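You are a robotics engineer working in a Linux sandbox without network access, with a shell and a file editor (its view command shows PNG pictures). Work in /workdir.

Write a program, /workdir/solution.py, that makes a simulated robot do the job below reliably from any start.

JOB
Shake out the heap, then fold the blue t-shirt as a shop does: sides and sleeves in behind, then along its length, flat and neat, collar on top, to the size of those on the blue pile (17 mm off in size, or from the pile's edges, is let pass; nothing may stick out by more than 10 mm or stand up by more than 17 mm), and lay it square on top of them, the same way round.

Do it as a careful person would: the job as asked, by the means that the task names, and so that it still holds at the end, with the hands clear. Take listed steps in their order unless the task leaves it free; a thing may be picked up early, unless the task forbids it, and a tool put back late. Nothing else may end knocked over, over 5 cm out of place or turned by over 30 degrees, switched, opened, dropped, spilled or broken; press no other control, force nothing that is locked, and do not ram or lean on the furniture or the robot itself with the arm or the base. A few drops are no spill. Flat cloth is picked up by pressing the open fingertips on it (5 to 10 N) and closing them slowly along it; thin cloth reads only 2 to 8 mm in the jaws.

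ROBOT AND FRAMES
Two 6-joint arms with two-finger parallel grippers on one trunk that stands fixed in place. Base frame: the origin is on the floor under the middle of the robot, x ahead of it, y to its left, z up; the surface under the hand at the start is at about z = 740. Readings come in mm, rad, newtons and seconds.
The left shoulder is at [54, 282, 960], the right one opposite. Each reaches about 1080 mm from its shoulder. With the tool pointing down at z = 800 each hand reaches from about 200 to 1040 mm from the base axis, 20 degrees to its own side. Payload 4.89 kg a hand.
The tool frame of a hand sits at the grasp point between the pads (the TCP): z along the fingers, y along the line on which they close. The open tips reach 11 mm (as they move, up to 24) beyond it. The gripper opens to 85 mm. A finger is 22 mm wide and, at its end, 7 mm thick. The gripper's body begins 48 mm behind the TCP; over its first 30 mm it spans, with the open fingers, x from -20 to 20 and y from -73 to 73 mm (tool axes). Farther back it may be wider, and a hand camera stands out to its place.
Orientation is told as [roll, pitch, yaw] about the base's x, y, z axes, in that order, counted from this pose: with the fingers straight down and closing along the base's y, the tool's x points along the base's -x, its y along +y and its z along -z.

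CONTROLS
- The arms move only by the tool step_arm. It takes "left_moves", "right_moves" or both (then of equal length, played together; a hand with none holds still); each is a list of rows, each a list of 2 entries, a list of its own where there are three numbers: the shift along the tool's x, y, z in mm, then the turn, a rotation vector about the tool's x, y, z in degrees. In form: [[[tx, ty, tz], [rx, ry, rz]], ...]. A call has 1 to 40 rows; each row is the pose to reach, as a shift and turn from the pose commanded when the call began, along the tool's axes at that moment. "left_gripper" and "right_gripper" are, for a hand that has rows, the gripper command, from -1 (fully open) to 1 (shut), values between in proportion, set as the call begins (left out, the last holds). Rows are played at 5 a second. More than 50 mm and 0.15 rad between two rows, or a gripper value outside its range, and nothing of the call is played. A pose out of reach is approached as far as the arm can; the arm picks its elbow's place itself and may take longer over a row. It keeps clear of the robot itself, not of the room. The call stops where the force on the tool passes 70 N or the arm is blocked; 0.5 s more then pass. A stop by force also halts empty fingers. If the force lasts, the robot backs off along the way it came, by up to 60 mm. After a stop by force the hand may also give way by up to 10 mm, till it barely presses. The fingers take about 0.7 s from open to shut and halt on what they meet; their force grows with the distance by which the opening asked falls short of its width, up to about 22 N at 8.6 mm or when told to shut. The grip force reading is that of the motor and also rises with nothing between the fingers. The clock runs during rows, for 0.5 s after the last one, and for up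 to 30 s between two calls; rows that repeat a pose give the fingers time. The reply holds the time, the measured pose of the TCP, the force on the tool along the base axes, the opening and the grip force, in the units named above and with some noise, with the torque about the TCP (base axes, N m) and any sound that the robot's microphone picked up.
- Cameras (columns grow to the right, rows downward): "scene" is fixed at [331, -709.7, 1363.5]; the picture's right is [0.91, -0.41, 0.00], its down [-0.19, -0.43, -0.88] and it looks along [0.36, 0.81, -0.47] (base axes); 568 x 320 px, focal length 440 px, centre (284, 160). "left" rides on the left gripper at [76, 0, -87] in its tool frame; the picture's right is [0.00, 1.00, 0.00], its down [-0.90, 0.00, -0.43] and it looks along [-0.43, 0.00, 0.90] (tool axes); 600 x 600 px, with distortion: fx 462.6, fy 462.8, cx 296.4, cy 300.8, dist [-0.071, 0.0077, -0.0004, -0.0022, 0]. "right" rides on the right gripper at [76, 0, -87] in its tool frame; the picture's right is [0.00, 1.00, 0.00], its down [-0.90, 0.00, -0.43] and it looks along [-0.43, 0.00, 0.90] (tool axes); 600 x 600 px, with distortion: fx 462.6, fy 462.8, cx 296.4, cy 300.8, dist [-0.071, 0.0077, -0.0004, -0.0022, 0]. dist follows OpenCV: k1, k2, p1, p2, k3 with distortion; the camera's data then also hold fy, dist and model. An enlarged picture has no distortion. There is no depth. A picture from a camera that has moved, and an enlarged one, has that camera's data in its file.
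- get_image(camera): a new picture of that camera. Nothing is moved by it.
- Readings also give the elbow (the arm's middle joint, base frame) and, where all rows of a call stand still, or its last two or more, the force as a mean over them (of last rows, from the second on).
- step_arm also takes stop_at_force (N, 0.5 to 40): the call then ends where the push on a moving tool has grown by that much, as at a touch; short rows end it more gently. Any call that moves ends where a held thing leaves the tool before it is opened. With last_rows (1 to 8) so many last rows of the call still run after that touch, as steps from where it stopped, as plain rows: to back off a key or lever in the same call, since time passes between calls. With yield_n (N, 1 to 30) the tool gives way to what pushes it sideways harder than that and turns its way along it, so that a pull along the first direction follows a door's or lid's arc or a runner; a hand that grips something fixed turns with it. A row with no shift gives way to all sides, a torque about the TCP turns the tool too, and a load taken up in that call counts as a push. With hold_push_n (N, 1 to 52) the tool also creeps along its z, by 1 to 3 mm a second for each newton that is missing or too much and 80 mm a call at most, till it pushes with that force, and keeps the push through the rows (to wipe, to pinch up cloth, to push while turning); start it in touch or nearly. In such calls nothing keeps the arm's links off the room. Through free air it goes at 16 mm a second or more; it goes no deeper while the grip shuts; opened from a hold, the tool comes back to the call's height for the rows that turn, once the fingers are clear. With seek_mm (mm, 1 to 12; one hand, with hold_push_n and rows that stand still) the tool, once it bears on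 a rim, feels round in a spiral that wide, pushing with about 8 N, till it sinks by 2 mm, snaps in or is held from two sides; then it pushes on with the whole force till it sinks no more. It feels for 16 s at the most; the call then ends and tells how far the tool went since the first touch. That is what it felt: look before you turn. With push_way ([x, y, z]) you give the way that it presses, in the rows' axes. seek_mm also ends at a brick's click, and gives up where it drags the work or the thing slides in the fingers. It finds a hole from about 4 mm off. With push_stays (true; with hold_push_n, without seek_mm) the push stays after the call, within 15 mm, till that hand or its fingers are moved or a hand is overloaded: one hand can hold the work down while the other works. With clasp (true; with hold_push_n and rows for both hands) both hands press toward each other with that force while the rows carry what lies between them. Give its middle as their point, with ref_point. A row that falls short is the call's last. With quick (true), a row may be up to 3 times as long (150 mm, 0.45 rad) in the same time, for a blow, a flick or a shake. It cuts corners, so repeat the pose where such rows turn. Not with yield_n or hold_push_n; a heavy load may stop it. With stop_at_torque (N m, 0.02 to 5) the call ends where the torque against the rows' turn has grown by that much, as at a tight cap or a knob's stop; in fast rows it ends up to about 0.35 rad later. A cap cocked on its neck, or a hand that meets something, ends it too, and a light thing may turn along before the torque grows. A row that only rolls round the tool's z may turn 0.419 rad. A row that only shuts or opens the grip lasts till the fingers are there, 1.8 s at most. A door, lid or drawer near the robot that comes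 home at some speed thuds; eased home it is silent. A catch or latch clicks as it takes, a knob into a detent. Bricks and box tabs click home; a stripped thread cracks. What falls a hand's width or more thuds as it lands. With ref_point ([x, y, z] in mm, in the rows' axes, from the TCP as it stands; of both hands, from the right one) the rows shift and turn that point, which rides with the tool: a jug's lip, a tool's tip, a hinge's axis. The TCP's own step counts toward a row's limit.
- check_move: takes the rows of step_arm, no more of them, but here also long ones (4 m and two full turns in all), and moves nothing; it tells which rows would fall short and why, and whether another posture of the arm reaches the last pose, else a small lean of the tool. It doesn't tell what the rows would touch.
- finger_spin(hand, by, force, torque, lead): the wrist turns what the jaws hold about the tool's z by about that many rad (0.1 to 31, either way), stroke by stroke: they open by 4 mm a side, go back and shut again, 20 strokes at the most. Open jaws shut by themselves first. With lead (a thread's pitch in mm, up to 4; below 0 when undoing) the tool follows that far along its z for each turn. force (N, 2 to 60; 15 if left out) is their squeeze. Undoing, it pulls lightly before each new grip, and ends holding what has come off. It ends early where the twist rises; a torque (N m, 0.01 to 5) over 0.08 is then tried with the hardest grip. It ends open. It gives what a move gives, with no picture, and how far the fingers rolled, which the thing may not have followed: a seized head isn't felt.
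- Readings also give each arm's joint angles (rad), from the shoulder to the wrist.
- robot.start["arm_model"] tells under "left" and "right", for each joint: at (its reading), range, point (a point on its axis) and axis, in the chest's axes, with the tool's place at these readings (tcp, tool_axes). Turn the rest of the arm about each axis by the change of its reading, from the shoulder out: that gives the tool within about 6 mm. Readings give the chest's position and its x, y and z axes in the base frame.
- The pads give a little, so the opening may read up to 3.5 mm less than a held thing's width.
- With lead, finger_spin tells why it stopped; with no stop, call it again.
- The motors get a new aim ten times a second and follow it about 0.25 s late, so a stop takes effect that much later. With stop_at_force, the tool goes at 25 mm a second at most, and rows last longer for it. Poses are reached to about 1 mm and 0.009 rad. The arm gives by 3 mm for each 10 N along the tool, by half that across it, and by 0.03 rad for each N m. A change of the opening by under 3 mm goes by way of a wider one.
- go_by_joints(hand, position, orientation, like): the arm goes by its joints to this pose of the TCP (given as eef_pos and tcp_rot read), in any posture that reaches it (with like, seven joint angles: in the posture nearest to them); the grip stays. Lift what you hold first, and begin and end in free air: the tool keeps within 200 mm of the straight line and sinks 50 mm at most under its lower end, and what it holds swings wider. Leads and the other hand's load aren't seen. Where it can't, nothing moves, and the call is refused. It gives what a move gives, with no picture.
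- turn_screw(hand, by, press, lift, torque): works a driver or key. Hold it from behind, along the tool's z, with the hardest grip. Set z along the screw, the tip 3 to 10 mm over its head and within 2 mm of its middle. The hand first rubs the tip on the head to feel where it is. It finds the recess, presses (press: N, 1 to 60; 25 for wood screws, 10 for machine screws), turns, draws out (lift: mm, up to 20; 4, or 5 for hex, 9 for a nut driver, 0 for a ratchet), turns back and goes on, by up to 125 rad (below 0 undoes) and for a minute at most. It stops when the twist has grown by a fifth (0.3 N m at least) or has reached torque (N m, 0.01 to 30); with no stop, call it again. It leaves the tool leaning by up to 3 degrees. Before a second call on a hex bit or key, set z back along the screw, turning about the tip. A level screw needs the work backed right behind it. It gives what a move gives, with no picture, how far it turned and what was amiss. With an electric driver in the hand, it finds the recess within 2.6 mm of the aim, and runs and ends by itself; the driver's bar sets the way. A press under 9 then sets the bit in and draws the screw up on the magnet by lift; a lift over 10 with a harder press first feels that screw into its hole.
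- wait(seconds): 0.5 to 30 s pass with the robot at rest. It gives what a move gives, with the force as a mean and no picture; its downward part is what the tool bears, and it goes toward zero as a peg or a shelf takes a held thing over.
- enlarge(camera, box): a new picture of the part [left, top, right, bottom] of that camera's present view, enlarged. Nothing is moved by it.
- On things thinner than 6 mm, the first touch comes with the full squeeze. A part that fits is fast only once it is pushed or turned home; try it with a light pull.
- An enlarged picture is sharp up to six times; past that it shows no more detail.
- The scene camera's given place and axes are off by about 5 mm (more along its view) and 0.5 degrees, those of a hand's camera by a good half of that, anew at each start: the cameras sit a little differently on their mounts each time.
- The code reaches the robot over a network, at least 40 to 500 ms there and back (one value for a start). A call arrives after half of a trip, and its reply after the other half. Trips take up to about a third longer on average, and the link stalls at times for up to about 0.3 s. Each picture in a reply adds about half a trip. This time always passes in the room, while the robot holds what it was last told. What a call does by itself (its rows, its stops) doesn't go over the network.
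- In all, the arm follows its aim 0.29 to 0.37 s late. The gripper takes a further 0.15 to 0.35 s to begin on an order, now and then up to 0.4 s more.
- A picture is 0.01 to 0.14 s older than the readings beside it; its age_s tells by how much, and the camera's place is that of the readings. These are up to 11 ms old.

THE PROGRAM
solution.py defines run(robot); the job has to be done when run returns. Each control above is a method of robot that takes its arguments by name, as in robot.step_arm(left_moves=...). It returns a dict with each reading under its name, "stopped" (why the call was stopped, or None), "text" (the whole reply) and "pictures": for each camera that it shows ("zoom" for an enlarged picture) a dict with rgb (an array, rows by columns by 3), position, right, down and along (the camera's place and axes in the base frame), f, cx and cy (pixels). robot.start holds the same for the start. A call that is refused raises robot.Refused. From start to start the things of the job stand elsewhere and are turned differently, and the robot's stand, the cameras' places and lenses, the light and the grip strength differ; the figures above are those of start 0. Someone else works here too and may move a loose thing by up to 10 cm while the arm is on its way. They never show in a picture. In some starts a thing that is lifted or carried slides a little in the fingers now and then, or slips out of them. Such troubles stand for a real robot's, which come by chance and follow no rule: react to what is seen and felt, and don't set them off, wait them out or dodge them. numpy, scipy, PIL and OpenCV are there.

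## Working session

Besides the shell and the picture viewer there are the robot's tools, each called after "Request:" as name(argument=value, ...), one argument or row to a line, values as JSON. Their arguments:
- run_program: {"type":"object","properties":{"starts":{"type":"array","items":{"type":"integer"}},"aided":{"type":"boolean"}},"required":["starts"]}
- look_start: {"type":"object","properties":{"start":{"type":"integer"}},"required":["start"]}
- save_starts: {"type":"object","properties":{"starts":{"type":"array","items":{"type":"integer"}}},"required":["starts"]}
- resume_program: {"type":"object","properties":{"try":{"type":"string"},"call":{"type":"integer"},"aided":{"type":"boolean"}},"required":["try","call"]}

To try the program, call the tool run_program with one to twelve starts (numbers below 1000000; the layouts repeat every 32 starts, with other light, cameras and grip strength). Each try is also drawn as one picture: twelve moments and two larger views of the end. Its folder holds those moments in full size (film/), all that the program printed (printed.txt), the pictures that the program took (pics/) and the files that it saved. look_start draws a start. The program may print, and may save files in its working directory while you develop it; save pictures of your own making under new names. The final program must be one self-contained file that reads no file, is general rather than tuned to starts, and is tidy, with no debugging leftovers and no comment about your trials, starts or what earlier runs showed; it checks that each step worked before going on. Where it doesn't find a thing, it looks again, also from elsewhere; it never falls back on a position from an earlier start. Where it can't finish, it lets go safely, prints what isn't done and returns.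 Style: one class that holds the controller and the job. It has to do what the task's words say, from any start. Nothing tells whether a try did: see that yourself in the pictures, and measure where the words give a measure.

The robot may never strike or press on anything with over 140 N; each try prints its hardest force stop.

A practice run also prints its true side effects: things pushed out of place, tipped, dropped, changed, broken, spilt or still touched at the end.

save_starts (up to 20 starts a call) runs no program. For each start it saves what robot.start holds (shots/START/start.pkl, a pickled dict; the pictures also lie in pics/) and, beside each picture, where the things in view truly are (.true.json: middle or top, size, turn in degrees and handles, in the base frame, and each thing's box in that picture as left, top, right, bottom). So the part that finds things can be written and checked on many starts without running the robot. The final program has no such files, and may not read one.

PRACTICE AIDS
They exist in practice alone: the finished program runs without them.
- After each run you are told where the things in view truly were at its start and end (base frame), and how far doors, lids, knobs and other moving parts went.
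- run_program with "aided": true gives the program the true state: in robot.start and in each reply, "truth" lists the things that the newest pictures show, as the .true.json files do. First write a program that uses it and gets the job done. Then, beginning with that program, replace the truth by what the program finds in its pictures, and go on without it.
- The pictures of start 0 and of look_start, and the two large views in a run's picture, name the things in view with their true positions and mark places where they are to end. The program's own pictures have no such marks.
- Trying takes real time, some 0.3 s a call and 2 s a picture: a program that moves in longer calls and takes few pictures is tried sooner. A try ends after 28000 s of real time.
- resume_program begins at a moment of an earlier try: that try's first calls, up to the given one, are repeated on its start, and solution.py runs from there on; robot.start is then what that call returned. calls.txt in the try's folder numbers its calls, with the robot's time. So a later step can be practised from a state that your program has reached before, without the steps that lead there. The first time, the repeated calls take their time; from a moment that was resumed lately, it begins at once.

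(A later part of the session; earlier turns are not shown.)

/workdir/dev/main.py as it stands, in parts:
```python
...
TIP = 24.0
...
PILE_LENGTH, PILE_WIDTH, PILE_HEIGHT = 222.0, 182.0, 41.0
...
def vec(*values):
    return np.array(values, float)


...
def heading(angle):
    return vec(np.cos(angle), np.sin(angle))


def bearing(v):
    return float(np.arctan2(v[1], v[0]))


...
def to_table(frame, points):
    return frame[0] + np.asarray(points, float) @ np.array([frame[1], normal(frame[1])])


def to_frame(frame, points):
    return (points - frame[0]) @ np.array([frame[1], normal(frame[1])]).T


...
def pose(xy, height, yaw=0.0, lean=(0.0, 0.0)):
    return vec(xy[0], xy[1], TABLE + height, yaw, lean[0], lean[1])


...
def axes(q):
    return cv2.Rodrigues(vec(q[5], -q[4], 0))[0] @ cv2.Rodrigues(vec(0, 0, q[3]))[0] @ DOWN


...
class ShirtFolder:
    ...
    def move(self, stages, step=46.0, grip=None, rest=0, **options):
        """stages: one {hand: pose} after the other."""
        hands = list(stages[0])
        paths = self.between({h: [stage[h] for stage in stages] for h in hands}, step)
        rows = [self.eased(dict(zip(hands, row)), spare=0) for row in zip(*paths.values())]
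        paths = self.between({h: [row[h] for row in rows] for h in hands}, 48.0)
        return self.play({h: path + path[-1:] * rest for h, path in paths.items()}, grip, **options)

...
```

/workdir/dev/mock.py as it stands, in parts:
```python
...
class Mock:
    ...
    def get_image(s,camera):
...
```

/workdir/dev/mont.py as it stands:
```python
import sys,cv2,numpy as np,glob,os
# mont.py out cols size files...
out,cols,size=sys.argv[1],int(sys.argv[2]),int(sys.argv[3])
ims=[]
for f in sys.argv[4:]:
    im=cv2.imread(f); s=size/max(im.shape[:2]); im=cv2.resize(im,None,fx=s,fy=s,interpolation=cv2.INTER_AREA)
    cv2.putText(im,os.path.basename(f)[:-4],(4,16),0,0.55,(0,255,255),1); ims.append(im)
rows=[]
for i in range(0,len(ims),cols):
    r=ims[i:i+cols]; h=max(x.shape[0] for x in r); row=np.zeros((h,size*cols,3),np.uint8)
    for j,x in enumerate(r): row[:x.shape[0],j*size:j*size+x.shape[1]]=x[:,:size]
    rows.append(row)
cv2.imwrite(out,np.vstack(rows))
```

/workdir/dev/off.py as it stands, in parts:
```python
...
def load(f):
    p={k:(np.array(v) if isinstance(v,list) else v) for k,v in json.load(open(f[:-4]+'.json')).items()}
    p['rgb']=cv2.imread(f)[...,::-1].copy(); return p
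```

```bash
cd /workdir; sed -n 800,1069p dev/main.py; cat dev/debug.py dev/m1.py dev/build.sh
```

```text
    def shake_out(self):
        """Spreads the shirt face down, collar near and sleeves open; gives its view, outline and frame."""
        steps, tries = [], 0
        for _ in range(30):
            view, outline = self.find_shirt(650 if steps or self.laid_in else 450)
            state, frame = self.recognise(outline)
            frame = frame or self.laid_in
            yoke = frame and self.find_yoke(outline, frame)
            face_up = self.is_print(view, region(outline)).sum() > 800
            if state == "flat" and not face_up and steps[-1:] != ["hem"]:
                if self.lies_ready(outline, frame, tries):
                    return view, outline, (frame[0], unit(to_table(yoke or frame, (LENGTH, 0)) - frame[0]))
                tries += 1
            reversed_ = state == "flat" and abs(frame[1][0]) > 0.5 and face_up != (frame[1][0] > 0)
            yoke = yoke or (frame if state == "flat" else None)
            rest_shoulders = steps[-2:] == ["shoulders"] * 2 if state else steps[-4:] == ["shoulders"] * 4
            if yoke and not reversed_ and not rest_shoulders and self.open_by_shoulders(view, outline, yoke):
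                steps.append("shoulders")
            elif state and not reversed_ and steps[-3:] != ["hem"] * 3 and self.open_by_hem(view, outline, frame):
                steps.append("hem")
            elif reversed_ or steps[-3:] == ["tips"] * 3:
                self.open_by_one_tip(view, outline)
                steps.append("one tip")
            else:
                self.open_by_tips(view, outline, vary=bool(steps))
                steps.append("tips")
            self.log("step " + steps[-1])  #DBG
        raise RuntimeError("the shirt would not lie flat")

    # ---------------------------------------------------------------- folding

    def corner_move(self, outline, frame, side, line):
        """(start, end, landing height) that fold the corner of the hem in along that line."""
        u = np.nan_to_num(self.edge(outline, frame, side * 135, False)) + 14
        local = to_frame(frame, outline) * (1, side)
        v = local[np.abs(local[:, 0] - u - 18) < 18, 1].max(initial=100) - 7
        return (*to_table(frame, [(u, side * v), (u + 2, side * (2 * line - v + 5))]), 14)

    @staticmethod
    def cuff_move(outline, frame, side, line):
        """The same for the cuff, which ends as if the sleeve had lain fully open."""
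        local = to_frame(frame, outline) * (1, side)
        u, v = local[(local[:, 1] - 1000 * (np.abs(local[:, 0] - 290) > 75)).argmax()] - (0, 12)
        end = max(u, CUFF[0]), side * (2 * line - max(v, CUFF[1]) + 5)
        return (*to_table(frame, [(u, side * v), end]), 16 if side > 0 else 22)

    def fold_poses(self, moves):
        """{hand: (grasp pose, move)} for one move or for two at once; None if the hands cannot do them."""
        if len(moves) == 1:
            start, end, _ = moves[0]
            hand = self.nearest_hand(start, end)
            target = self.grasp_pose(hand, start, end - start, 0.0, slack=0.9)
            return None if target is None else {hand: (target, moves[0])}
        cuff, corner = moves
        moves = [corner, cuff] if cuff[0][1] + cuff[1][1] < -100 else [cuff, corner]
        targets = self.grasp_poses([start for start, _, _ in moves], [end - start for start, end, _ in moves], 0.6)
        ends = self.eased({h: pose(end, 0) for h, (_, end, _) in zip(HANDS, moves)})
        if not targets or any(np.linalg.norm(q[4:]) > 0.95 for q in ends.values()):
            return None
        return {h: (targets[h], move) for h, move in zip(HANDS, moves)}

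    def turn_over(self, view, plan):
        """Pinches an edge of the cloth and carries it over in an arc; False if it could not be taken."""
        if not plan or not self.pinch({h: target for h, (target, _) in plan.items()}, view, 30):
            return False
        arc = [self.eased({h: pose(start + (end - start) * share, 2 + np.linalg.norm(end - start) * rise + (landing - 2) * settle, target[3])
                           for h, (target, (start, end, landing)) in plan.items()})
               for share, rise, settle in ((0.1, 0.25, 0), (0.28, 0.42, 0), (0.5, 0.485, 0), (0.72, 0.4, 0.3), (0.9, 0.2, 0.8), (1, 0, 1))]
        arc[-1] = {h: shifted(q, height=14 * np.sin(np.linalg.norm(q[4:]))) for h, q in arc[-1].items()}
        self.carry(arc, step=30, rest=1)
        self.log("over")  #DBG
        self.release(list(plan), 18, 26 * unit(sum(end - start for _, (start, end, _) in plan.values())))
        return True

    def fold_side(self, view, outline, frame, side, line):
        """Folds a side in along the line (its distance at the STATIONS); gives the new view and outline, or None.

        Both hands take cuff and corner at once where they reach; else one takes the corner first.
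        """
        corner = self.corner_move(outline, frame, side, line[0])
        plan = self.fold_poses([self.cuff_move(outline, frame, side, line[1]), corner]) if side < 0 else None
        if not plan:
            if not self.turn_over(view, self.fold_poses([corner])):
                return None
            view, outline = self.find_shirt(600, 6)
            plan = self.fold_poses([self.cuff_move(outline, frame, side, line[1])])
        return self.find_shirt(600, 6) if self.turn_over(view, plan) else None

    def profile(self, outline, frame, last=400):  #DBG
        u, v = to_frame(frame, outline).T  #DBG
        rows = [v[np.abs(u - a) < 5] for a in range(15, last, 40)]  #DBG
        self.note("profile", np.array([r.max() if len(r) else 0 for r in rows]).round(), np.array([r.min() if len(r) else 0 for r in rows]).round())  #DBG

    def fold_sides(self, view, outline, frame):
        """Folds both sides and sleeves in; gives the strip's view, outline and frame, or None if it is not neat."""
        self.laid_in = frame
        seen = self.fold_side(view, outline, frame, 1, FOLD_LINE)
        if not seen:
            return None
        first, stray = self.border(seen[1], frame, 1, 375)
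        self.note("first side", first, stray)  #DBG
        self.profile(seen[1], frame)  #DBG
        if np.abs(first - FOLD_LINE).max() > 18 + self.leeway or stray > 13 + self.leeway:
            return None
        seen = self.fold_side(*seen, frame, -1, 2 * FOLD_LINE - first)
        if not seen:
            return None
        self.profile(seen[1], frame)  #DBG
        frame, widths, stray = self.centred(seen[1], frame, 375)
        self.note("widths", widths, stray)  #DBG
        self.laid_in = frame
        neat = (np.abs(widths - 2 * FOLD_LINE) < vec(22, 15) + self.leeway).all() and stray < 13 + self.leeway
        return (*seen, frame) if neat else None

    def fold_length(self, view, outline, frame):
        """Carries the hem over to the shoulders with both hands; gives the fold's frame, or None."""
        neck = to_frame(frame, outline)[:, 0].max()
        hems = [self.edge(outline, frame, v, False) for v in (65, -65)]
        targets = self.edge_poses(frame, [(hems[0] + 6, 65), (hems[1] + 6, -65)], 1, 0.3, 2)
        if not targets or not self.pinch(targets, view, 32):
            return None
        fold = neck - PACKET_LENGTH
        travel = 2 * (fold - np.mean([to_frame(frame, q[:2])[0] for q in targets.values()])) - 27
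        self.note("hem fold", hems, neck, travel)  #DBG
        arc = [self.eased({h: shifted(q, frame[1] * travel * share, z) for h, q in targets.items()})
               for share, z in ((0.06, 53), (0.3, 143), (0.55, 158), (0.8, 103), (0.96, 43), (1, 22))]
        self.carry(arc, step=30, rest=1)
        self.release(HANDS, 20, 24 * frame[1])
        self.seen_at = to_table(frame, (fold + PACKET_LENGTH / 2, 0))
        return to_table(frame, (fold, 0)), frame[1]

    # ---------------------------------------------------------------- stacking

    def measure_pile(self, hand):
        for _ in range(3):
            piles = self.pile_in(self.top_view(self.look(self.pile[0], 420, hand), PILE_HEIGHT - 3))
            piles = [pile for pile in piles if np.linalg.norm(pile[0] - self.pile[0]) < 40]
            if piles:
                self.pile = piles[0]
                self.note("pile", self.pile[0], np.degrees(bearing(self.pile[1])))  #DBG
                return
            self.find_pile()
        raise RuntimeError("the blue pile is not to be seen")

    def measure_packet(self, hand, frame):
        """The packet's view, its frame, the places to pinch its fold and its length; None if it is not neat."""
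        pic = self.look(to_table(frame, (PACKET_LENGTH / 2, 0)), 420, hand)
        view = self.top_view(pic, 12)
        outline = self.on_table(self.chart(pic, view, 12))
        if outline is None:
            return None
        self.show_view(view, outline)  #DBG
        fold = np.nan_to_num(np.median([self.edge(outline, frame, v, False) for v in range(-60, 61, 15)]), nan=99)
        frame, _, stray = self.centred(outline, (to_table(frame, (fold, 0)), frame[1]), 170)
        u, v = to_frame(frame, outline).T
        length = min(PACKET_LENGTH - fold, u.max())
        filled = cv2.contourArea(np.float32(outline)) / (np.ptp(u) * np.ptp(v))
        self.note("packet", length, PACKET_LENGTH - fold, u.max(), "width", np.ptp(v), stray, filled)  #DBG
        self.profile(outline, frame, 220)  #DBG
        errors = length - PACKET_LENGTH, u.max() - length - 8, np.ptp(v) - PILE_WIDTH - 5, stray
        if np.abs(errors).max() > 16 + self.leeway or filled < 0.8:
            return None
        return view, frame, [(self.edge(outline, frame, v, False) + 10, v) for v in (66, -66)], length

    def follow_pile(self, hand):
        """With the packet hanging over it, looks whether the pile has been moved."""
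        for pile in self.pile_in(self.top_view(self.picture(hand), PILE_HEIGHT - 3, fingers_open=False)):
            self.note("pile under the hands", to_frame(self.pile, pile[0]), np.degrees(wrap(bearing(pile[1]) - bearing(self.pile[1]))))  #DBG
            if 15 < np.linalg.norm(pile[0] - self.pile[0]) < 130:
                self.pile = pile

    def transfer(self, hand, frame, length, height):
        """Lifts the packet, held by its fold, and draws it over the pile so that it lands face up."""
        half, end = self.span() / 2 + 1, 16 - length / 2

        def over(*stages):
            return [self.abreast(to_table(self.pile, (u, 0)), -self.pile[1], half, z) for u, z in stages]

        rise = [self.abreast(to_table(frame, (u, 0)), frame[1], half, z) for u, z in ((35, 80 + height), (110, 185 + height), (150, 295))]
        self.laid_in = None
        done = self.carry(rise + over((120, 295)), step=35, rest=1)
        if done:
            self.follow_pile(hand)
            done = self.carry(over((165, 285), (160, 235), (70, 205), (0, 150), (end + 45, 92), (end + 20, 70), (end, 60)), step=22, rest=1)
        if not done and self.holding():
            self.put_down()
            return False
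        self.log("on pile")  #DBG
        self.release(HANDS, 30)
        return done or not self.fell_on_table(hand)

    def fell_on_table(self, hand):
        pic = self.look((self.pile[0] + self.seen_at) / 2, 720, hand)
        outline = self.on_table(self.chart(pic, self.top_view(pic, 4), 4))
        if outline is not None:
            self.seen_at = outline.mean(0)
        return outline is not None

    def misfit(self, outline, printed):
        """How far the packet is shifted and turned on the pile, and how far any of it stands over the edges."""
        u, v = to_frame(self.pile, outline).T
        near = np.nan_to_num(np.median([self.edge(outline, self.pile, line, False) for line in range(-60, 61, 15)]))
        left, right = (np.interp(80, STATIONS, self.border(outline, (to_table(self.pile, (-100, 0)), self.pile[1]), side, 170)[0])
                       for side in (1, -1))
        half = vec(PILE_LENGTH, PILE_WIDTH) / 2
        shift = np.maximum(vec(u.max(), left) - half, 0) - np.maximum(-vec(near, right) - half, 0)
        return shift, wrap(bearing(printed[1]) - bearing(self.pile[1])), (np.abs([u, v]).max(1) - half).max()

    def stack(self, frame):
        """Lays the packet on the pile and checks it there: lays it anew if it is askew, takes it off if it is untidy."""
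        hand = self.nearest_hand(frame[0], to_table(self.pile, (150, 0)))
        self.measure_pile(hand)
        packet = self.measure_packet(hand, frame)
        if not packet:
            return False
        view, frame, places, length = packet
        for height in (0, PILE_HEIGHT, PILE_HEIGHT):
            targets = self.edge_poses(frame, places, 1, 0.0, height + 8)
            if not targets or not self.pinch(targets, view, 46):
                if height:
                    continue
                return False
            if not self.transfer(hand, frame, length, height):
                return False
            pic = self.look(self.pile[0], 420, hand)
            self.show_result(pic)  #DBG
            view = self.top_view(pic, PILE_HEIGHT + 17)
            outline = min(outlines(self.is_blue(view), 20000), key=lambda o: np.linalg.norm(o.mean(0) - self.pile[0]), default=None)
            if outline is None:
                return False
            printed = self.pile_in(self.top_view(pic, PILE_HEIGHT + 24))
            if not printed:
                self.open_by_one_tip(view, outline, PILE_HEIGHT)
                return False
            shift, turn, proud = self.misfit(outline, printed[0])
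            self.note("RESULT misfit", shift, np.degrees(turn), proud)  #DBG
            axis = heading(bearing(self.pile[1]) + turn * (abs(turn) > 0.12))
            frame, places = (to_table(self.pile, shift) - axis * PILE_LENGTH / 2, axis), [(10, 66), (10, -66)]
            if np.abs(shift).max() < 13 + self.leeway and abs(turn) < 0.12 + self.leeway / 100:
                if proud < 18 + self.leeway:
                    return True
                break
        if not self.open_by_shoulders(view, outline, (to_table(frame, (PILE_LENGTH - LENGTH, 0)), frame[1]), PILE_HEIGHT):
            self.open_by_one_tip(view, outline, PILE_HEIGHT)
        return False

    # ---------------------------------------------------------------- the job

    def fold_and_stack(self):
        self.find_pile()
        for self.leeway in (0, 0, 3, 6, 12):
            strip = self.fold_sides(*self.shake_out())
            fold = strip and self.fold_length(*strip)
            if fold and self.stack(fold):
                return
            self.log("step again")  #DBG
        raise RuntimeError("the shirt would not fold neatly")

    def run(self):
        try:
            self.fold_and_stack()
        except (RuntimeError, self.robot.Refused) as trouble:
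            print(f"The shirt is not folded and on the pile: {trouble}.")
            if self.holding():
                self.put_down()
        self.move([{h: self.parked(h) for h in HANDS}], grip=85)


def run(robot):
    ShirtFolder(robot).run()


import sys, time, traceback
sys.stdout = open("log.txt", "w", buffering=1)


class Tap:
    """Passes calls on and keeps the newest truth."""
    def __init__(self, robot):
        self._r = robot; self.start = robot.start; self.Refused = robot.Refused; self.truth = {}; self.calls = 0
        self.keep(robot.start)
    def keep(self, reply):
        for t in reply.get("truth", []) or []:
            self.truth[t["name"] + (str(round(t["centre"][2] / 21)) if t["name"].startswith("folded") else "")] = t
        return reply
    def __getattr__(self, name):
        def call(**k):
            self.calls += 1
            return self.keep(getattr(self._r, name)(**k))
        return call


class Debug(ShirtFolder):
    brush = 22
    def __init__(self, robot):
        self.t0 = time.time(); self.shots = 0
        super().__init__(Tap(robot))
    def note(self, *a):
        print("   ", *[np.round(x, 2) if isinstance(x, (float, np.floating, np.ndarray, list)) else x for x in a])
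    def log(self, tag):
        s = self.state
        print(f"[{s['time_s']:.0f}s r{time.time() - self.t0:.0f} c{self.robot.calls}] {tag}",
              *[f"{h[0]}:{np.round(self.measured(h)[:3] - [0, 0, TABLE]).astype(int).tolist()} L{np.linalg.norm(self.aim[h][4:]):.2f} F{s[h + '_ft_force']} w{s[h + '_grip_width']} g{s[h + '_finger_force']}" for h in HANDS])
    def heard(self, short):
        if short:
            extra = [l for l in self.state["text"].split("\n") if not l.startswith(("left_", "right_", "chest", "time", "left j", "right j", "stops so"))]
            print("    SHORT c", self.robot.calls, self.state["stopped"], str(extra)[:300] if not self.state["stopped"] else "")
    def shirt(self):
        t = self.robot.truth.get("blue t-shirt")
        if t:
            print("    truth top", t["top_z"] - TABLE, "open", t["lies_open"], "c", t["centre"], "own", np.array(t["own_corners"]).astype(int).tolist(), "neck", t["neck"])
    def show_view(self, view, outline):
        self.shots += 1
        c = cells((outline.min(0) + outline.max(0)) / 2)
        im = cv2.copyMakeBorder(view[..., ::-1], 300, 300, 300, 300, 0)[c[0]:c[0] + 600, c[1]:c[1] + 600].copy()
        if len(outline) < 200:
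            for p in cells(outline) - c + 300: im[p[0], p[1]] = (0, 255, 255)
        cv2.imwrite(f"top{self.shots:02d}.png", im)
        print("    view", self.shots, "c", self.robot.calls, "origin", (c - 300 + MAP_ORIGIN).tolist())
        self.shirt()
    def show_survey(self, views, free):
        im = np.where(views[1] > 0, views[1], views[0])[..., ::-1].copy()
        im[free == 0] //= 2
        shirt = mirrored(BODY + SLEEVE + YOKE)
        self.spots = {"collar near": self.folding_spot(), "collar far": self.passing_spot(), "open": self.open_spot()}
        for k, col in (("collar near", (0, 255, 255)), ("collar far", (0, 255, 0))):
            cv2.polylines(im, [cells(to_table(self.spots[k], shirt))[:, ::-1].copy()], 1, col, 2)
        cv2.polylines(im, [cells(to_table(self.spots["open"], mirrored([(0, 190), (260, 245), (385, 245)])))[:, ::-1].copy()], 1, (255, 0, 255), 2)
        cv2.polylines(im, [cells(to_table(self.pile, mirrored([(-114, 94), (114, 94), (130, 0)])))[:, ::-1].copy()], 1, (0, 0, 255), 2)
        cv2.imwrite(f"survey{self.shots:02d}.png", im[50:850:2, 200:1800:2])
        self.note("survey pile", self.pile[0], np.degrees(bearing(self.pile[1])), "shirt", self.seen_at, {k: (v[0].tolist(), round(np.degrees(bearing(v[1])))) for k, v in self.spots.items()})
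        for k, t in self.robot.truth.items():
            if k.startswith("folded"): self.note("   true", t["centre"], t["yaw"] + 90)
    def show_result(self, pic):
        view = self.top_view(pic, PILE_HEIGHT + 14)
        self.show_view(view, to_table(self.pile, dotted(mirrored([(-114, 0), (-114, 94), (114, 94), (114, 0)]))))
        o = min(outlines(self.is_blue(view), 20000), key=lambda o: np.linalg.norm(o.mean(0) - self.pile[0]))
        u, v = to_frame(self.pile, o).T
        f = lambda a: np.round(a).astype(int).tolist()
        print("    RESULT left", f([v[np.abs(u - a) < 12].max() for a in range(-96, 97, 32)]), "right", f([v[np.abs(u - a) < 12].min() for a in range(-96, 97, 32)]),
              "near", f([u[np.abs(v - a) < 15].min() for a in range(-70, 71, 35)]), "far", f([u[np.abs(v - a) < 15].max() for a in range(-70, 71, 35)]))
        for fr in self.pile_in(self.top_view(pic, PILE_HEIGHT + 22)):
            self.note("RESULT print", to_frame(self.pile, fr[0]), np.degrees(wrap(bearing(fr[1]) - bearing(self.pile[1]))))
        t, p = self.robot.truth.get("blue t-shirt"), self.robot.truth.get("folded blue t-shirt37")
        if t and p:
            fr = (vec(*p["centre"][:2]), heading(np.radians(p["yaw"] + 90)))
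            print("    RESULT true top", t["top_z"] - 781, "corners", f(to_frame(fr, np.array(t["corners"])[:, :2])), "own", f(to_frame(fr, np.array(t["own_corners"])[:, :2])),
                  "neck", f(to_frame(fr, vec(*t["neck"][:2]))), "pile est", f(to_frame(fr, self.pile[0])), round(np.degrees(wrap(bearing(self.pile[1]) - bearing(fr[1]))), 1))
    def finale(self):
        hand = self.nearest_hand(self.pile[0])
        print("    finale from c", self.robot.calls)
        for dy in (-45, 45):
            q = self.view_pose(hand, self.pile[0], 400)
            self.move([{hand: shifted(q, (0, dy))}], grip=85, rest=2); self.picture(hand)
        self.move([{hand: pose(to_table(self.pile, (210, 0)), 130, 0, (-0.8, 0))}], grip=85, rest=2); self.picture(hand)
        self.move([{h: self.parked(h) for h in HANDS}], grip=85)
        self.robot.get_image(camera="scene")
        self.shirt()
        for k, t in self.robot.truth.items():
            if "blue" in k: print("   ", k, t["centre"], t.get("size"), t.get("yaw"))


def run(robot):
    job = Debug(robot)
    try:
        main(job)
    except Exception:
        traceback.print_exc(file=sys.stdout)
    job.log("end")
def main(job):
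    log = job.log
    t0 = job.state["time_s"]
    def limited(tag):
        log(tag)
        if tag.startswith("step") and job.state["time_s"] > t0 + 300: raise RuntimeError("time")
    job.log = limited
    k = int(abs(job.state["left_eef_pos"][0]) * 10 + abs(job.state["right_eef_pos"][1]) * 10)
    job.brush = (0, 22)[k % 2]
    print("VARIANT brush", job.brush)
    job.run()
    job.finale()
cd /workdir; cat dev/main.py dev/debug.py dev/$1.py > solution.py; python3 -m py_compile solution.py
```

```bash
cd /workdir; bash dev/build.sh m1; python3 -m pyflakes solution.py 2>/dev/null | head; tail -5 runs/017_start0/calls.txt; sed -n 60,72p runs/017_start0/calls.txt | cut -c1-150
```

```text
139 308.1 s get_image
140 310.6 s step_arm
141 310.8 s get_image
142 314.3 s step_arm
143 314.4 s get_image
60 141.8 s step_arm
61 144.2 s step_arm
62 145.2 s step_arm
63 147.4 s step_arm
64 152.4 s step_arm
65 153.8 s step_arm
66 155.6 s step_arm
67 160.7 s step_arm
68 160.8 s get_image
69 165.0 s step_arm
70 165.1 s get_image
71 167.6 s step_arm
72 168.8 s step_arm
```

Request:
resume_program(
  try="runs/017_start0",
  call=68,
  aided=true,
)

```text
start 0: the program ran to its end; ended at 331 s after 84 calls; force stops 0; side effects: none; picture: runs/022_start0/film.png
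truly, at the start (base frame, mm): blue t-shirt middle [725.0, -27.0, 768.0], its own corners (two of the hem, then the upper outer ends) [[663.0, -6.0, 742.0], [687.0, -94.0, 742.0], [716.0, -123.0, 741.0], [686.0, 58.0, 741.0]], the middle of its top edge [824.0, -53.0, 742.0], 20% lying open; three-legged press stand middle [588.0, 325.0, 787.0], turned -90.0 degrees; brass press cap middle [574.0, 175.0, 757.0], turned 90.0 degrees; steel piston middle [659.0, 180.0, 755.0], turned 90.0 degrees; leaflet middle [833.0, 325.0, 873.0], turned -90.0 degrees; press crank middle [484.0, 176.0, 765.0], turned -90.0 degrees; threaded spindle middle [394.0, 200.0, 796.0], turned 90.0 degrees; brass thumb nut middle [474.0, 385.0, 747.0], turned 90.0 degrees; wide-holed die middle [394.0, 279.0, 763.0], turned 90.0 degrees; rice dough roll middle [509.0, 480.0, 771.0], turned 90.0 degrees; fine-holed die middle [394.0, 361.0, 763.0], turned 90.0 degrees; wooden die board middle [394.0, 325.0, 758.0], turned -90.0 degrees; small steel saucer middle [509.0, 480.0, 745.0], turned 90.0 degrees; star die middle [394.0, 443.0, 763.0], turned 90.0 degrees; red tea towel middle [809.0, -341.0, 760.0], its own corners [[735.0, -352.0, 741.0], [830.0, -455.0, 741.0], [864.0, -275.0, 767.0], [818.0, -196.0, 741.0]], 19% lying open; tiffin fork middle [456.0, 618.0, 811.0], turned -90.0 degrees
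truly, at the end (base frame, mm): blue t-shirt middle [393.0, -87.0, 794.0], its own corners (two of the hem, then the upper outer ends) [[496.0, -42.0, 791.0], [497.0, -107.0, 794.0], [400.0, -32.0, 802.0], [426.0, -137.0, 790.0]], the middle of its top edge [502.0, -81.0, 790.0], 26% lying open; tiffin fork middle [456.0, 618.0, 811.0], turned -90.0 degrees; wooden cutlery block middle [424.0, 620.0, 758.0], turned -90.0 degrees; fine-holed die middle [394.0, 361.0, 763.0], turned 90.0 degrees; three-legged press stand middle [588.0, 325.0, 787.0], turned -90.0 degrees
```

```bash
cd /workdir; cat runs/022_start0/log.txt | cut -c1-260; ls runs/022_start0
```

```text
VARIANT brush 0
    survey pile [411.51 -87.58] 7.98 shirt [ 499.34 -449.64] {'collar near': ([700.0, -412.0], -168), 'collar far': ([708.0, -436.0], 180), 'open': ([300.0, -420.0], -4)}
    view 1 c 5 origin [232.0, -768.0]
    truth top 28.0 open 0.95 c [483.0, -461.0, 744.0] own [[651, -246, 749], [739, -548, 754], [473, -671, 751], [322, -264, 742]] neck [298.0, -522.0, 742.0]
    view 2 c 7 origin [230.0, -768.0]
    truth top 28.0 open 0.95 c [483.0, -461.0, 744.0] own [[651, -246, 749], [739, -548, 754], [473, -671, 751], [322, -264, 742]] neck [298.0, -522.0, 742.0]
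    view 3 c 9 origin [214.0, -768.0]
    truth top 28.0 open 0.95 c [483.0, -461.0, 744.0] own [[651, -246, 749], [739, -548, 754], [473, -671, 751], [322, -264, 742]] neck [298.0, -522.0, 742.0]
    view 4 c 11 origin [212.0, -768.0]
    truth top 28.0 open 0.95 c [483.0, -461.0, 744.0] own [[651, -246, 749], [739, -548, 754], [473, -671, 751], [322, -264, 742]] neck [298.0, -522.0, 742.0]
    fit 1.0 1.0
    yoke 0.84 [4.2166e+02 3.7000e-01] -4.46
    sleeves [4143 6050] [218.92 242.43] hem [-2. -3. -2. -1. -1. -1. -1. -1. -1. -0. -1.] sides -1.01 2.1 yoke [379. 396. 412. 417. 428. 410. 393.]
    changed right 0.02 0.0
[185s r83 c16] pinched l:[429, 498, 401] L0.00 F[0.3, 0.1, -0.2] w30.3 g0.1 r:[729, -555, 3] L0.00 F[-0.4, 1.6, 5.6] w2.4 g21.2
[188s r118 c17] over l:[430, 498, 401] L0.00 F[0.2, -0.8, 0.2] w30.3 g0.0 r:[689, -419, 11] L0.00 F[0.4, 0.1, 0.6] w2.1 g22.0
    view 5 c 21 origin [209.0, -768.0]
    truth top 26.0 open 0.85 c [490.0, -453.0, 745.0] own [[665, -254, 749], [697, -409, 756], [494, -664, 745], [323, -263, 741]] neck [301.0, -524.0, 742.0]
    changed right 0.02 0.0
[203s r173 c26] pinched l:[429, 498, 401] L0.00 F[-0.3, 0.4, 0.8] w29.4 g0.1 r:[502, -669, 2] L0.00 F[0.0, 1.7, 6.8] w2.7 g21.9
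[207s r198 c27] over l:[429, 498, 401] L0.00 F[-0.5, 0.2, 0.0] w29.4 g0.0 r:[398, -451, 14] L0.00 F[-0.2, 0.5, 0.5] w2.5 g21.8
    view 6 c 31 origin [209.0, -726.0]
    truth top 28.0 open 0.73 c [481.0, -433.0, 745.0] own [[665, -254, 749], [689, -409, 754], [381, -435, 751], [323, -263, 741]] neck [302.0, -524.0, 742.0]
    first side [87.91 90.57] 1.36
    profile [87. 90. 90. 89. 89. 90. 90. 91. 91. 90.] [-151. -152. -153. -154. -155. -156. -204. -231. -223. -145.]
    changed left 0.0 0.01
    changed right 0.0 0.02
[230s r289 c38] pinched l:[663, -265, 2] L0.04 F[-1.3, -0.5, 6.7] w3.4 g7.6 r:[337, -267, 2] L0.01 F[1.2, -1.9, 6.5] w3.8 g5.0
[234s r312 c40] pinched anew l:[662, -265, 2] L0.05 F[0.4, -2.1, 4.1] w2.7 g14.3 r:[337, -267, 2] L0.01 F[-0.3, -1.2, 7.5] w3.4 g22.0
[238s r335 c41] over l:[690, -380, 17] L0.56 F[-0.2, 0.7, -0.1] w2.7 g13.9 r:[409, -519, 19] L0.00 F[-1.0, -0.7, 0.3] w3.4 g21.8
    view 7 c 45 origin [210.0, -756.0]
    truth top 28.0 open 0.49 c [491.0, -457.0, 748.0] own [[701, -398, 760], [689, -403, 752], [386, -429, 751], [405, -535, 760]] neck [303.0, -516.0, 742.0]
    profile [81. 84. 85. 85. 85. 86. 86. 85. 84. 83.] [-80. -82. -84. -86. -86. -87. -88. -89. -89. -89.]
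    widths [164.49 175.24] 3.08
    changed left 0.0 0.01
    changed right 0.04 0.0
[260s r391 c51] pinched l:[693, -337, 6] L0.37 F[-1.5, -0.7, 5.5] w2.1 g21.7 r:[727, -459, 4] L0.15 F[-0.9, -0.4, 5.4] w2.0 g21.8
    hem fold [-14.38 -15.86] 422.69 412.62
    pile [409.32 -83.36] 7.93
    view 8 c 58 origin [99.0, -781.0]
    truth top 40.0 open 0.25 c [407.0, -483.0, 753.0] own [[299, -510, 742], [308, -508, 748], [393, -431, 747], [413, -537, 756]] neck [313.0, -519.0, 742.0]
    packet 214.7 214.7 215.19 width 184.28 1.65 0.9
    profile [90. 92. 88. 86. 86. 69.] [-92. -90. -89. -86. -84. -76.]
    changed left 0.02 0.0
    changed right 0.07 0.0
[292s r577 c66] pinched l:[472, -399, 8] L0.14 F[-0.8, 0.3, 6.0] w8.6 g7.5 r:[509, -523, 7] L0.15 F[0.3, 0.6, 7.1] w6.4 g21.9
[295s r633 c68] pinched anew l:[471, -398, 8] L0.15 F[-0.4, -1.2, 5.9] w6.8 g21.7 r:[509, -523, 7] L0.15 F[0.1, 1.0, 6.1] w6.4 g21.5
    pile under the hands [0.19 1.22] 0.65
[308s r830 c71] on pile l:[312, -30, 58] L0.15 F[0.8, -1.1, 2.1] w6.4 g21.7 r:[327, -163, 59] L0.15 F[0.6, 1.4, 1.0] w6.4 g21.4
    view 9 c 75 origin [109.0, -383.0]
    truth top 73.0 open 0.26 c [393.0, -87.0, 794.0] own [[496, -42, 791], [497, -107, 794], [400, -32, 802], [426, -137, 790]] neck [502.0, -81.0, 790.0]
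    RESULT left [88, 88, 89, 89, 89, 89, 87] right [-84, -86, -90, -91, -92, -93, -89] near [-116, -116, -113, -113, -110] far [106, 100, 99, 108, 97]
    RESULT print [-2.35 -0.11] -2.42
    RESULT true top 32.0 corners [[-100, 87], [-108, -77], [95, -82], [90, 92]] own [[95, 33], [88, -32], [1, 54], [14, -53]] neck [96, -7] pile est [4, 2] 0.9
    RESULT misfit [-0.78  0.  ] -2.33 4.35
    finale from c 76
    truth top 73.0 open 0.26 c [393.0, -87.0, 794.0] own [[496, -42, 791], [497, -107, 794], [400, -32, 802], [426, -137, 790]] neck [502.0, -81.0, 790.0]
    blue t-shirt [393.0, -87.0, 794.0] None None
    folded blue t-shirt37 [406.0, -86.0, 771.0] [189.0, 229.0, 21.0] -83.0
    folded blue t-shirt36 [418.0, -76.0, 750.0] [189.0, 229.0, 21.0] -85.0
[331s r905 c84] end l:[432, 499, 400] L0.00 F[-0.9, -0.3, 0.4] w85.2 g0.2 r:[430, -501, 397] L0.00 F[0.0, -0.9, 0.4] w85.3 g0.0
calls.txt
film
film.png
log.txt
pics
printed.txt
solution.py
survey00.png
top01.png
top02.png
top03.png
top04.png
top05.png
top06.png
top07.png
top08.png
top09.png
```

View /workdir/runs/022_start0/film.png

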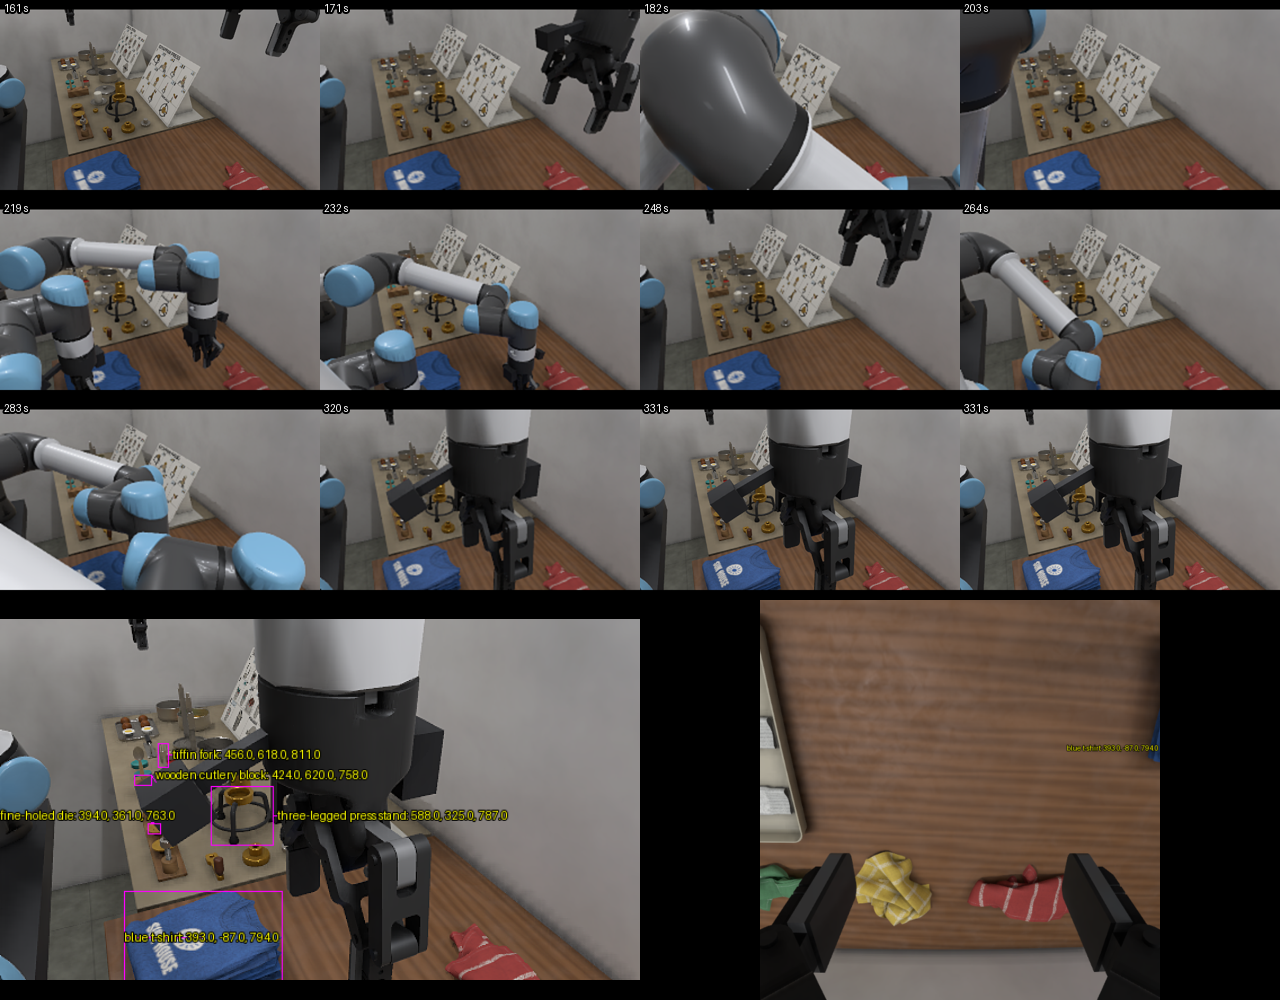

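```bash
cd /workdir; python3 dev/mont.py view/m.png 4 390 runs/022_start0/top0{1,3,4,5,6,7,8,9}.png
```

```text
(no output)
```

View /workdir/view/m.png

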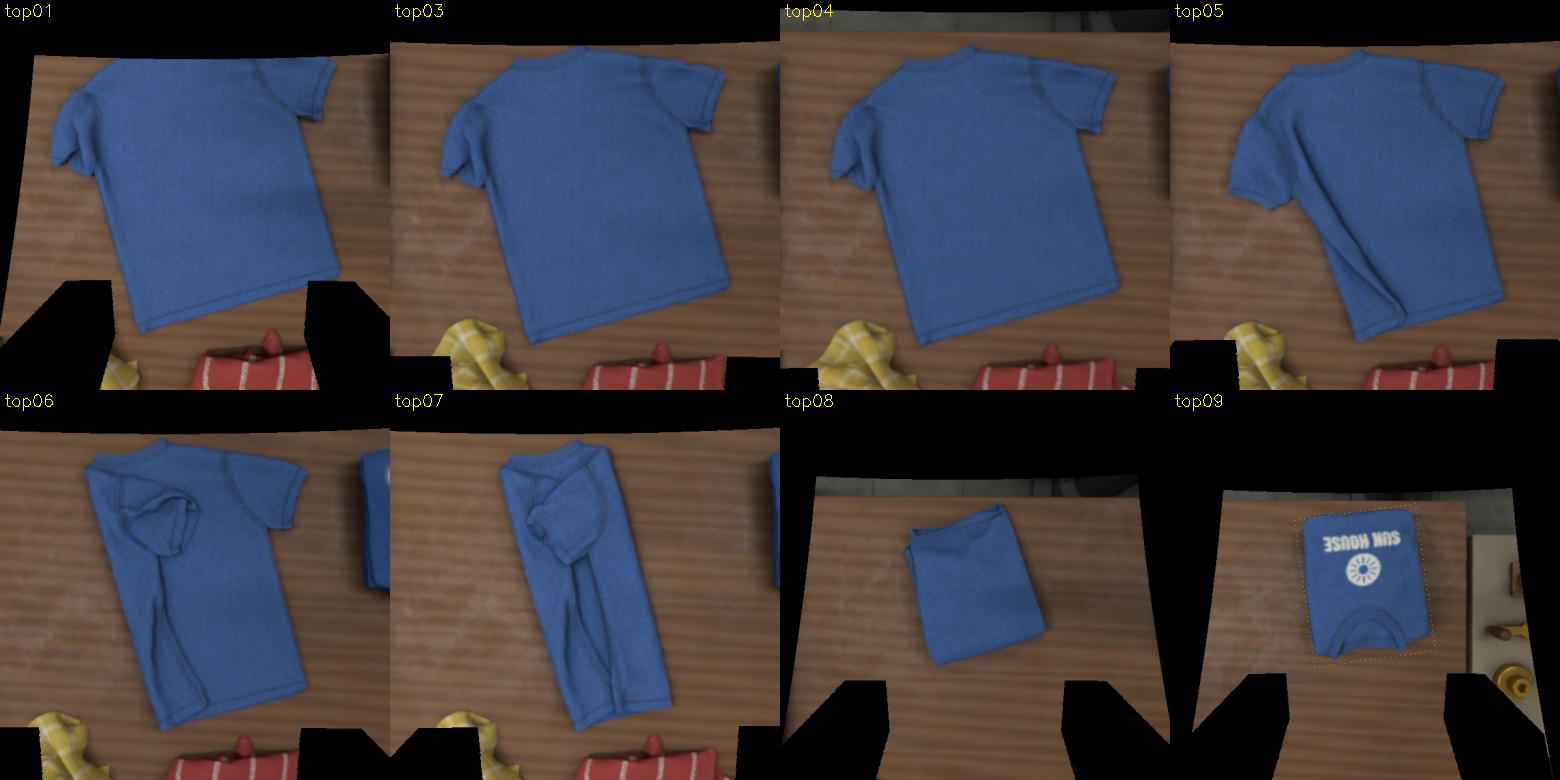

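```bash
cd /workdir; ls runs/022_start0/pics | tail -12; f=$(ls runs/022_start0/pics/*.true.json 2>/dev/null | tail -4 | head -1); echo $f; [ -n "$f" ] && python3 -c "
import json,sys
for t in json.load(open('$f')) if isinstance(json.load(open('$f')),list) else json.load(open('$f')).values():
    print(t)
" | grep -i blue | cut -c1-900; ls shots | head -3; python3 - <<'E'
import json,glob
f=sorted(glob.glob('/workdir/shots/*/pics/*right*.true.json'))[0]
d=json.load(open(f)); print(f, type(d))
for t in (d if isinstance(d,list) else d.get('things',d)):
    if 'blue' in str(t): print(t)
E
```

```text
171_right.json
171_right.png
176_right.json
176_right.png
180_right.json
180_right.png
182_right.json
182_right.png
184_right.json
184_right.png
186_scene.json
186_scene.png

0
1
10
/workdir/shots/0/pics/000_right.true.json <class 'dict'>
{'name': 'blue t-shirt', 'centre': [725.0, -27.0, 768.0], 'corners': [[639.0, 56.0, 753.0], [704.0, -137.0, 751.0], [839.0, -82.0, 747.0], [735.0, 72.0, 778.0]], 'top_z': 813.0, 'own_corners': [[663.0, -6.0, 742.0], [687.0, -94.0, 742.0], [716.0, -123.0, 741.0], [686.0, 58.0, 741.0]], 'lies_open': 0.2, 'neck': [824.0, -53.0, 742.0], 'box': [525, 229, 612, 381]}
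```

```bash
cd /workdir; python3 - <<'E'
s=open('dev/debug.py').read()
old=s[s.index("        for dy in (-45, 45):"):s.index("        self.move([{hand: pose(to_table(self.pile, (210, 0))")]
new='''        p = self.robot.truth.get("folded blue t-shirt37")
        fr = (vec(*p["centre"][:2]), heading(np.radians(p["yaw"] + 90))) if p else self.pile
        spans = []
        for turn in (-np.pi / 2, np.pi / 2):
            yaw = bearing(fr[1]) + turn
            q = pose(fr[0], PILE_HEIGHT, yaw, -0.446 * heading(yaw))
            q[:3] -= axes(q) @ (430 * vec(-0.43, 0, 0.9) + vec(76, 0, -87 - TIP))
            self.move([{hand: q}], grip=85, rest=2)
            reply = self.robot.get_image(camera=hand); pic = reply["pictures"][hand]
            t = [t for t in reply.get("truth", []) or [] if t["name"] == "blue t-shirt"]
            if t:
                print("    box", t[0].get("box"), t[0].keys() if turn < 0 else "")
                try:
                    box = t[0]["box"] if not isinstance(t[0]["box"], dict) else t[0]["box"][hand]
                    l, tp, r, b = box
                    px = np.float32([(l, (tp + b) / 2), (r, (tp + b) / 2), ((l + r) / 2, tp), ((l + r) / 2, b)])
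                    K = np.array([[pic["f"], 0, pic["cx"]], [0, pic["fy"], pic["cy"]], [0, 0, 1]])
                    n = cv2.undistortPoints(px[:, None], K, np.array(pic["dist"]))[:, 0]
                    rays = n[:, :1] * vec(*pic["right"]) + n[:, 1:] * vec(*pic["down"]) + vec(*pic["along"])
                    pts = vec(*pic["position"]) + rays * ((793 - pic["position"][2]) / rays[:, 2:])
                    u, v = to_frame(fr, pts[:, :2]).T
                    spans.append((u.min(), u.max(), v.min(), v.max()))
                except Exception as e:
                    print("box failed", e)
        if spans:
            m = np.mean(spans, 0)
            print("    RESULT box", np.round(spans).tolist(), "mean", np.round(m).tolist(), "size", round(m[1] - m[0]), round(m[3] - m[2]))
'''
s=s.replace(old,new)
open('dev/debug.py','w').write(s)
E
bash dev/build.sh m1
```

```text
(no output)
```

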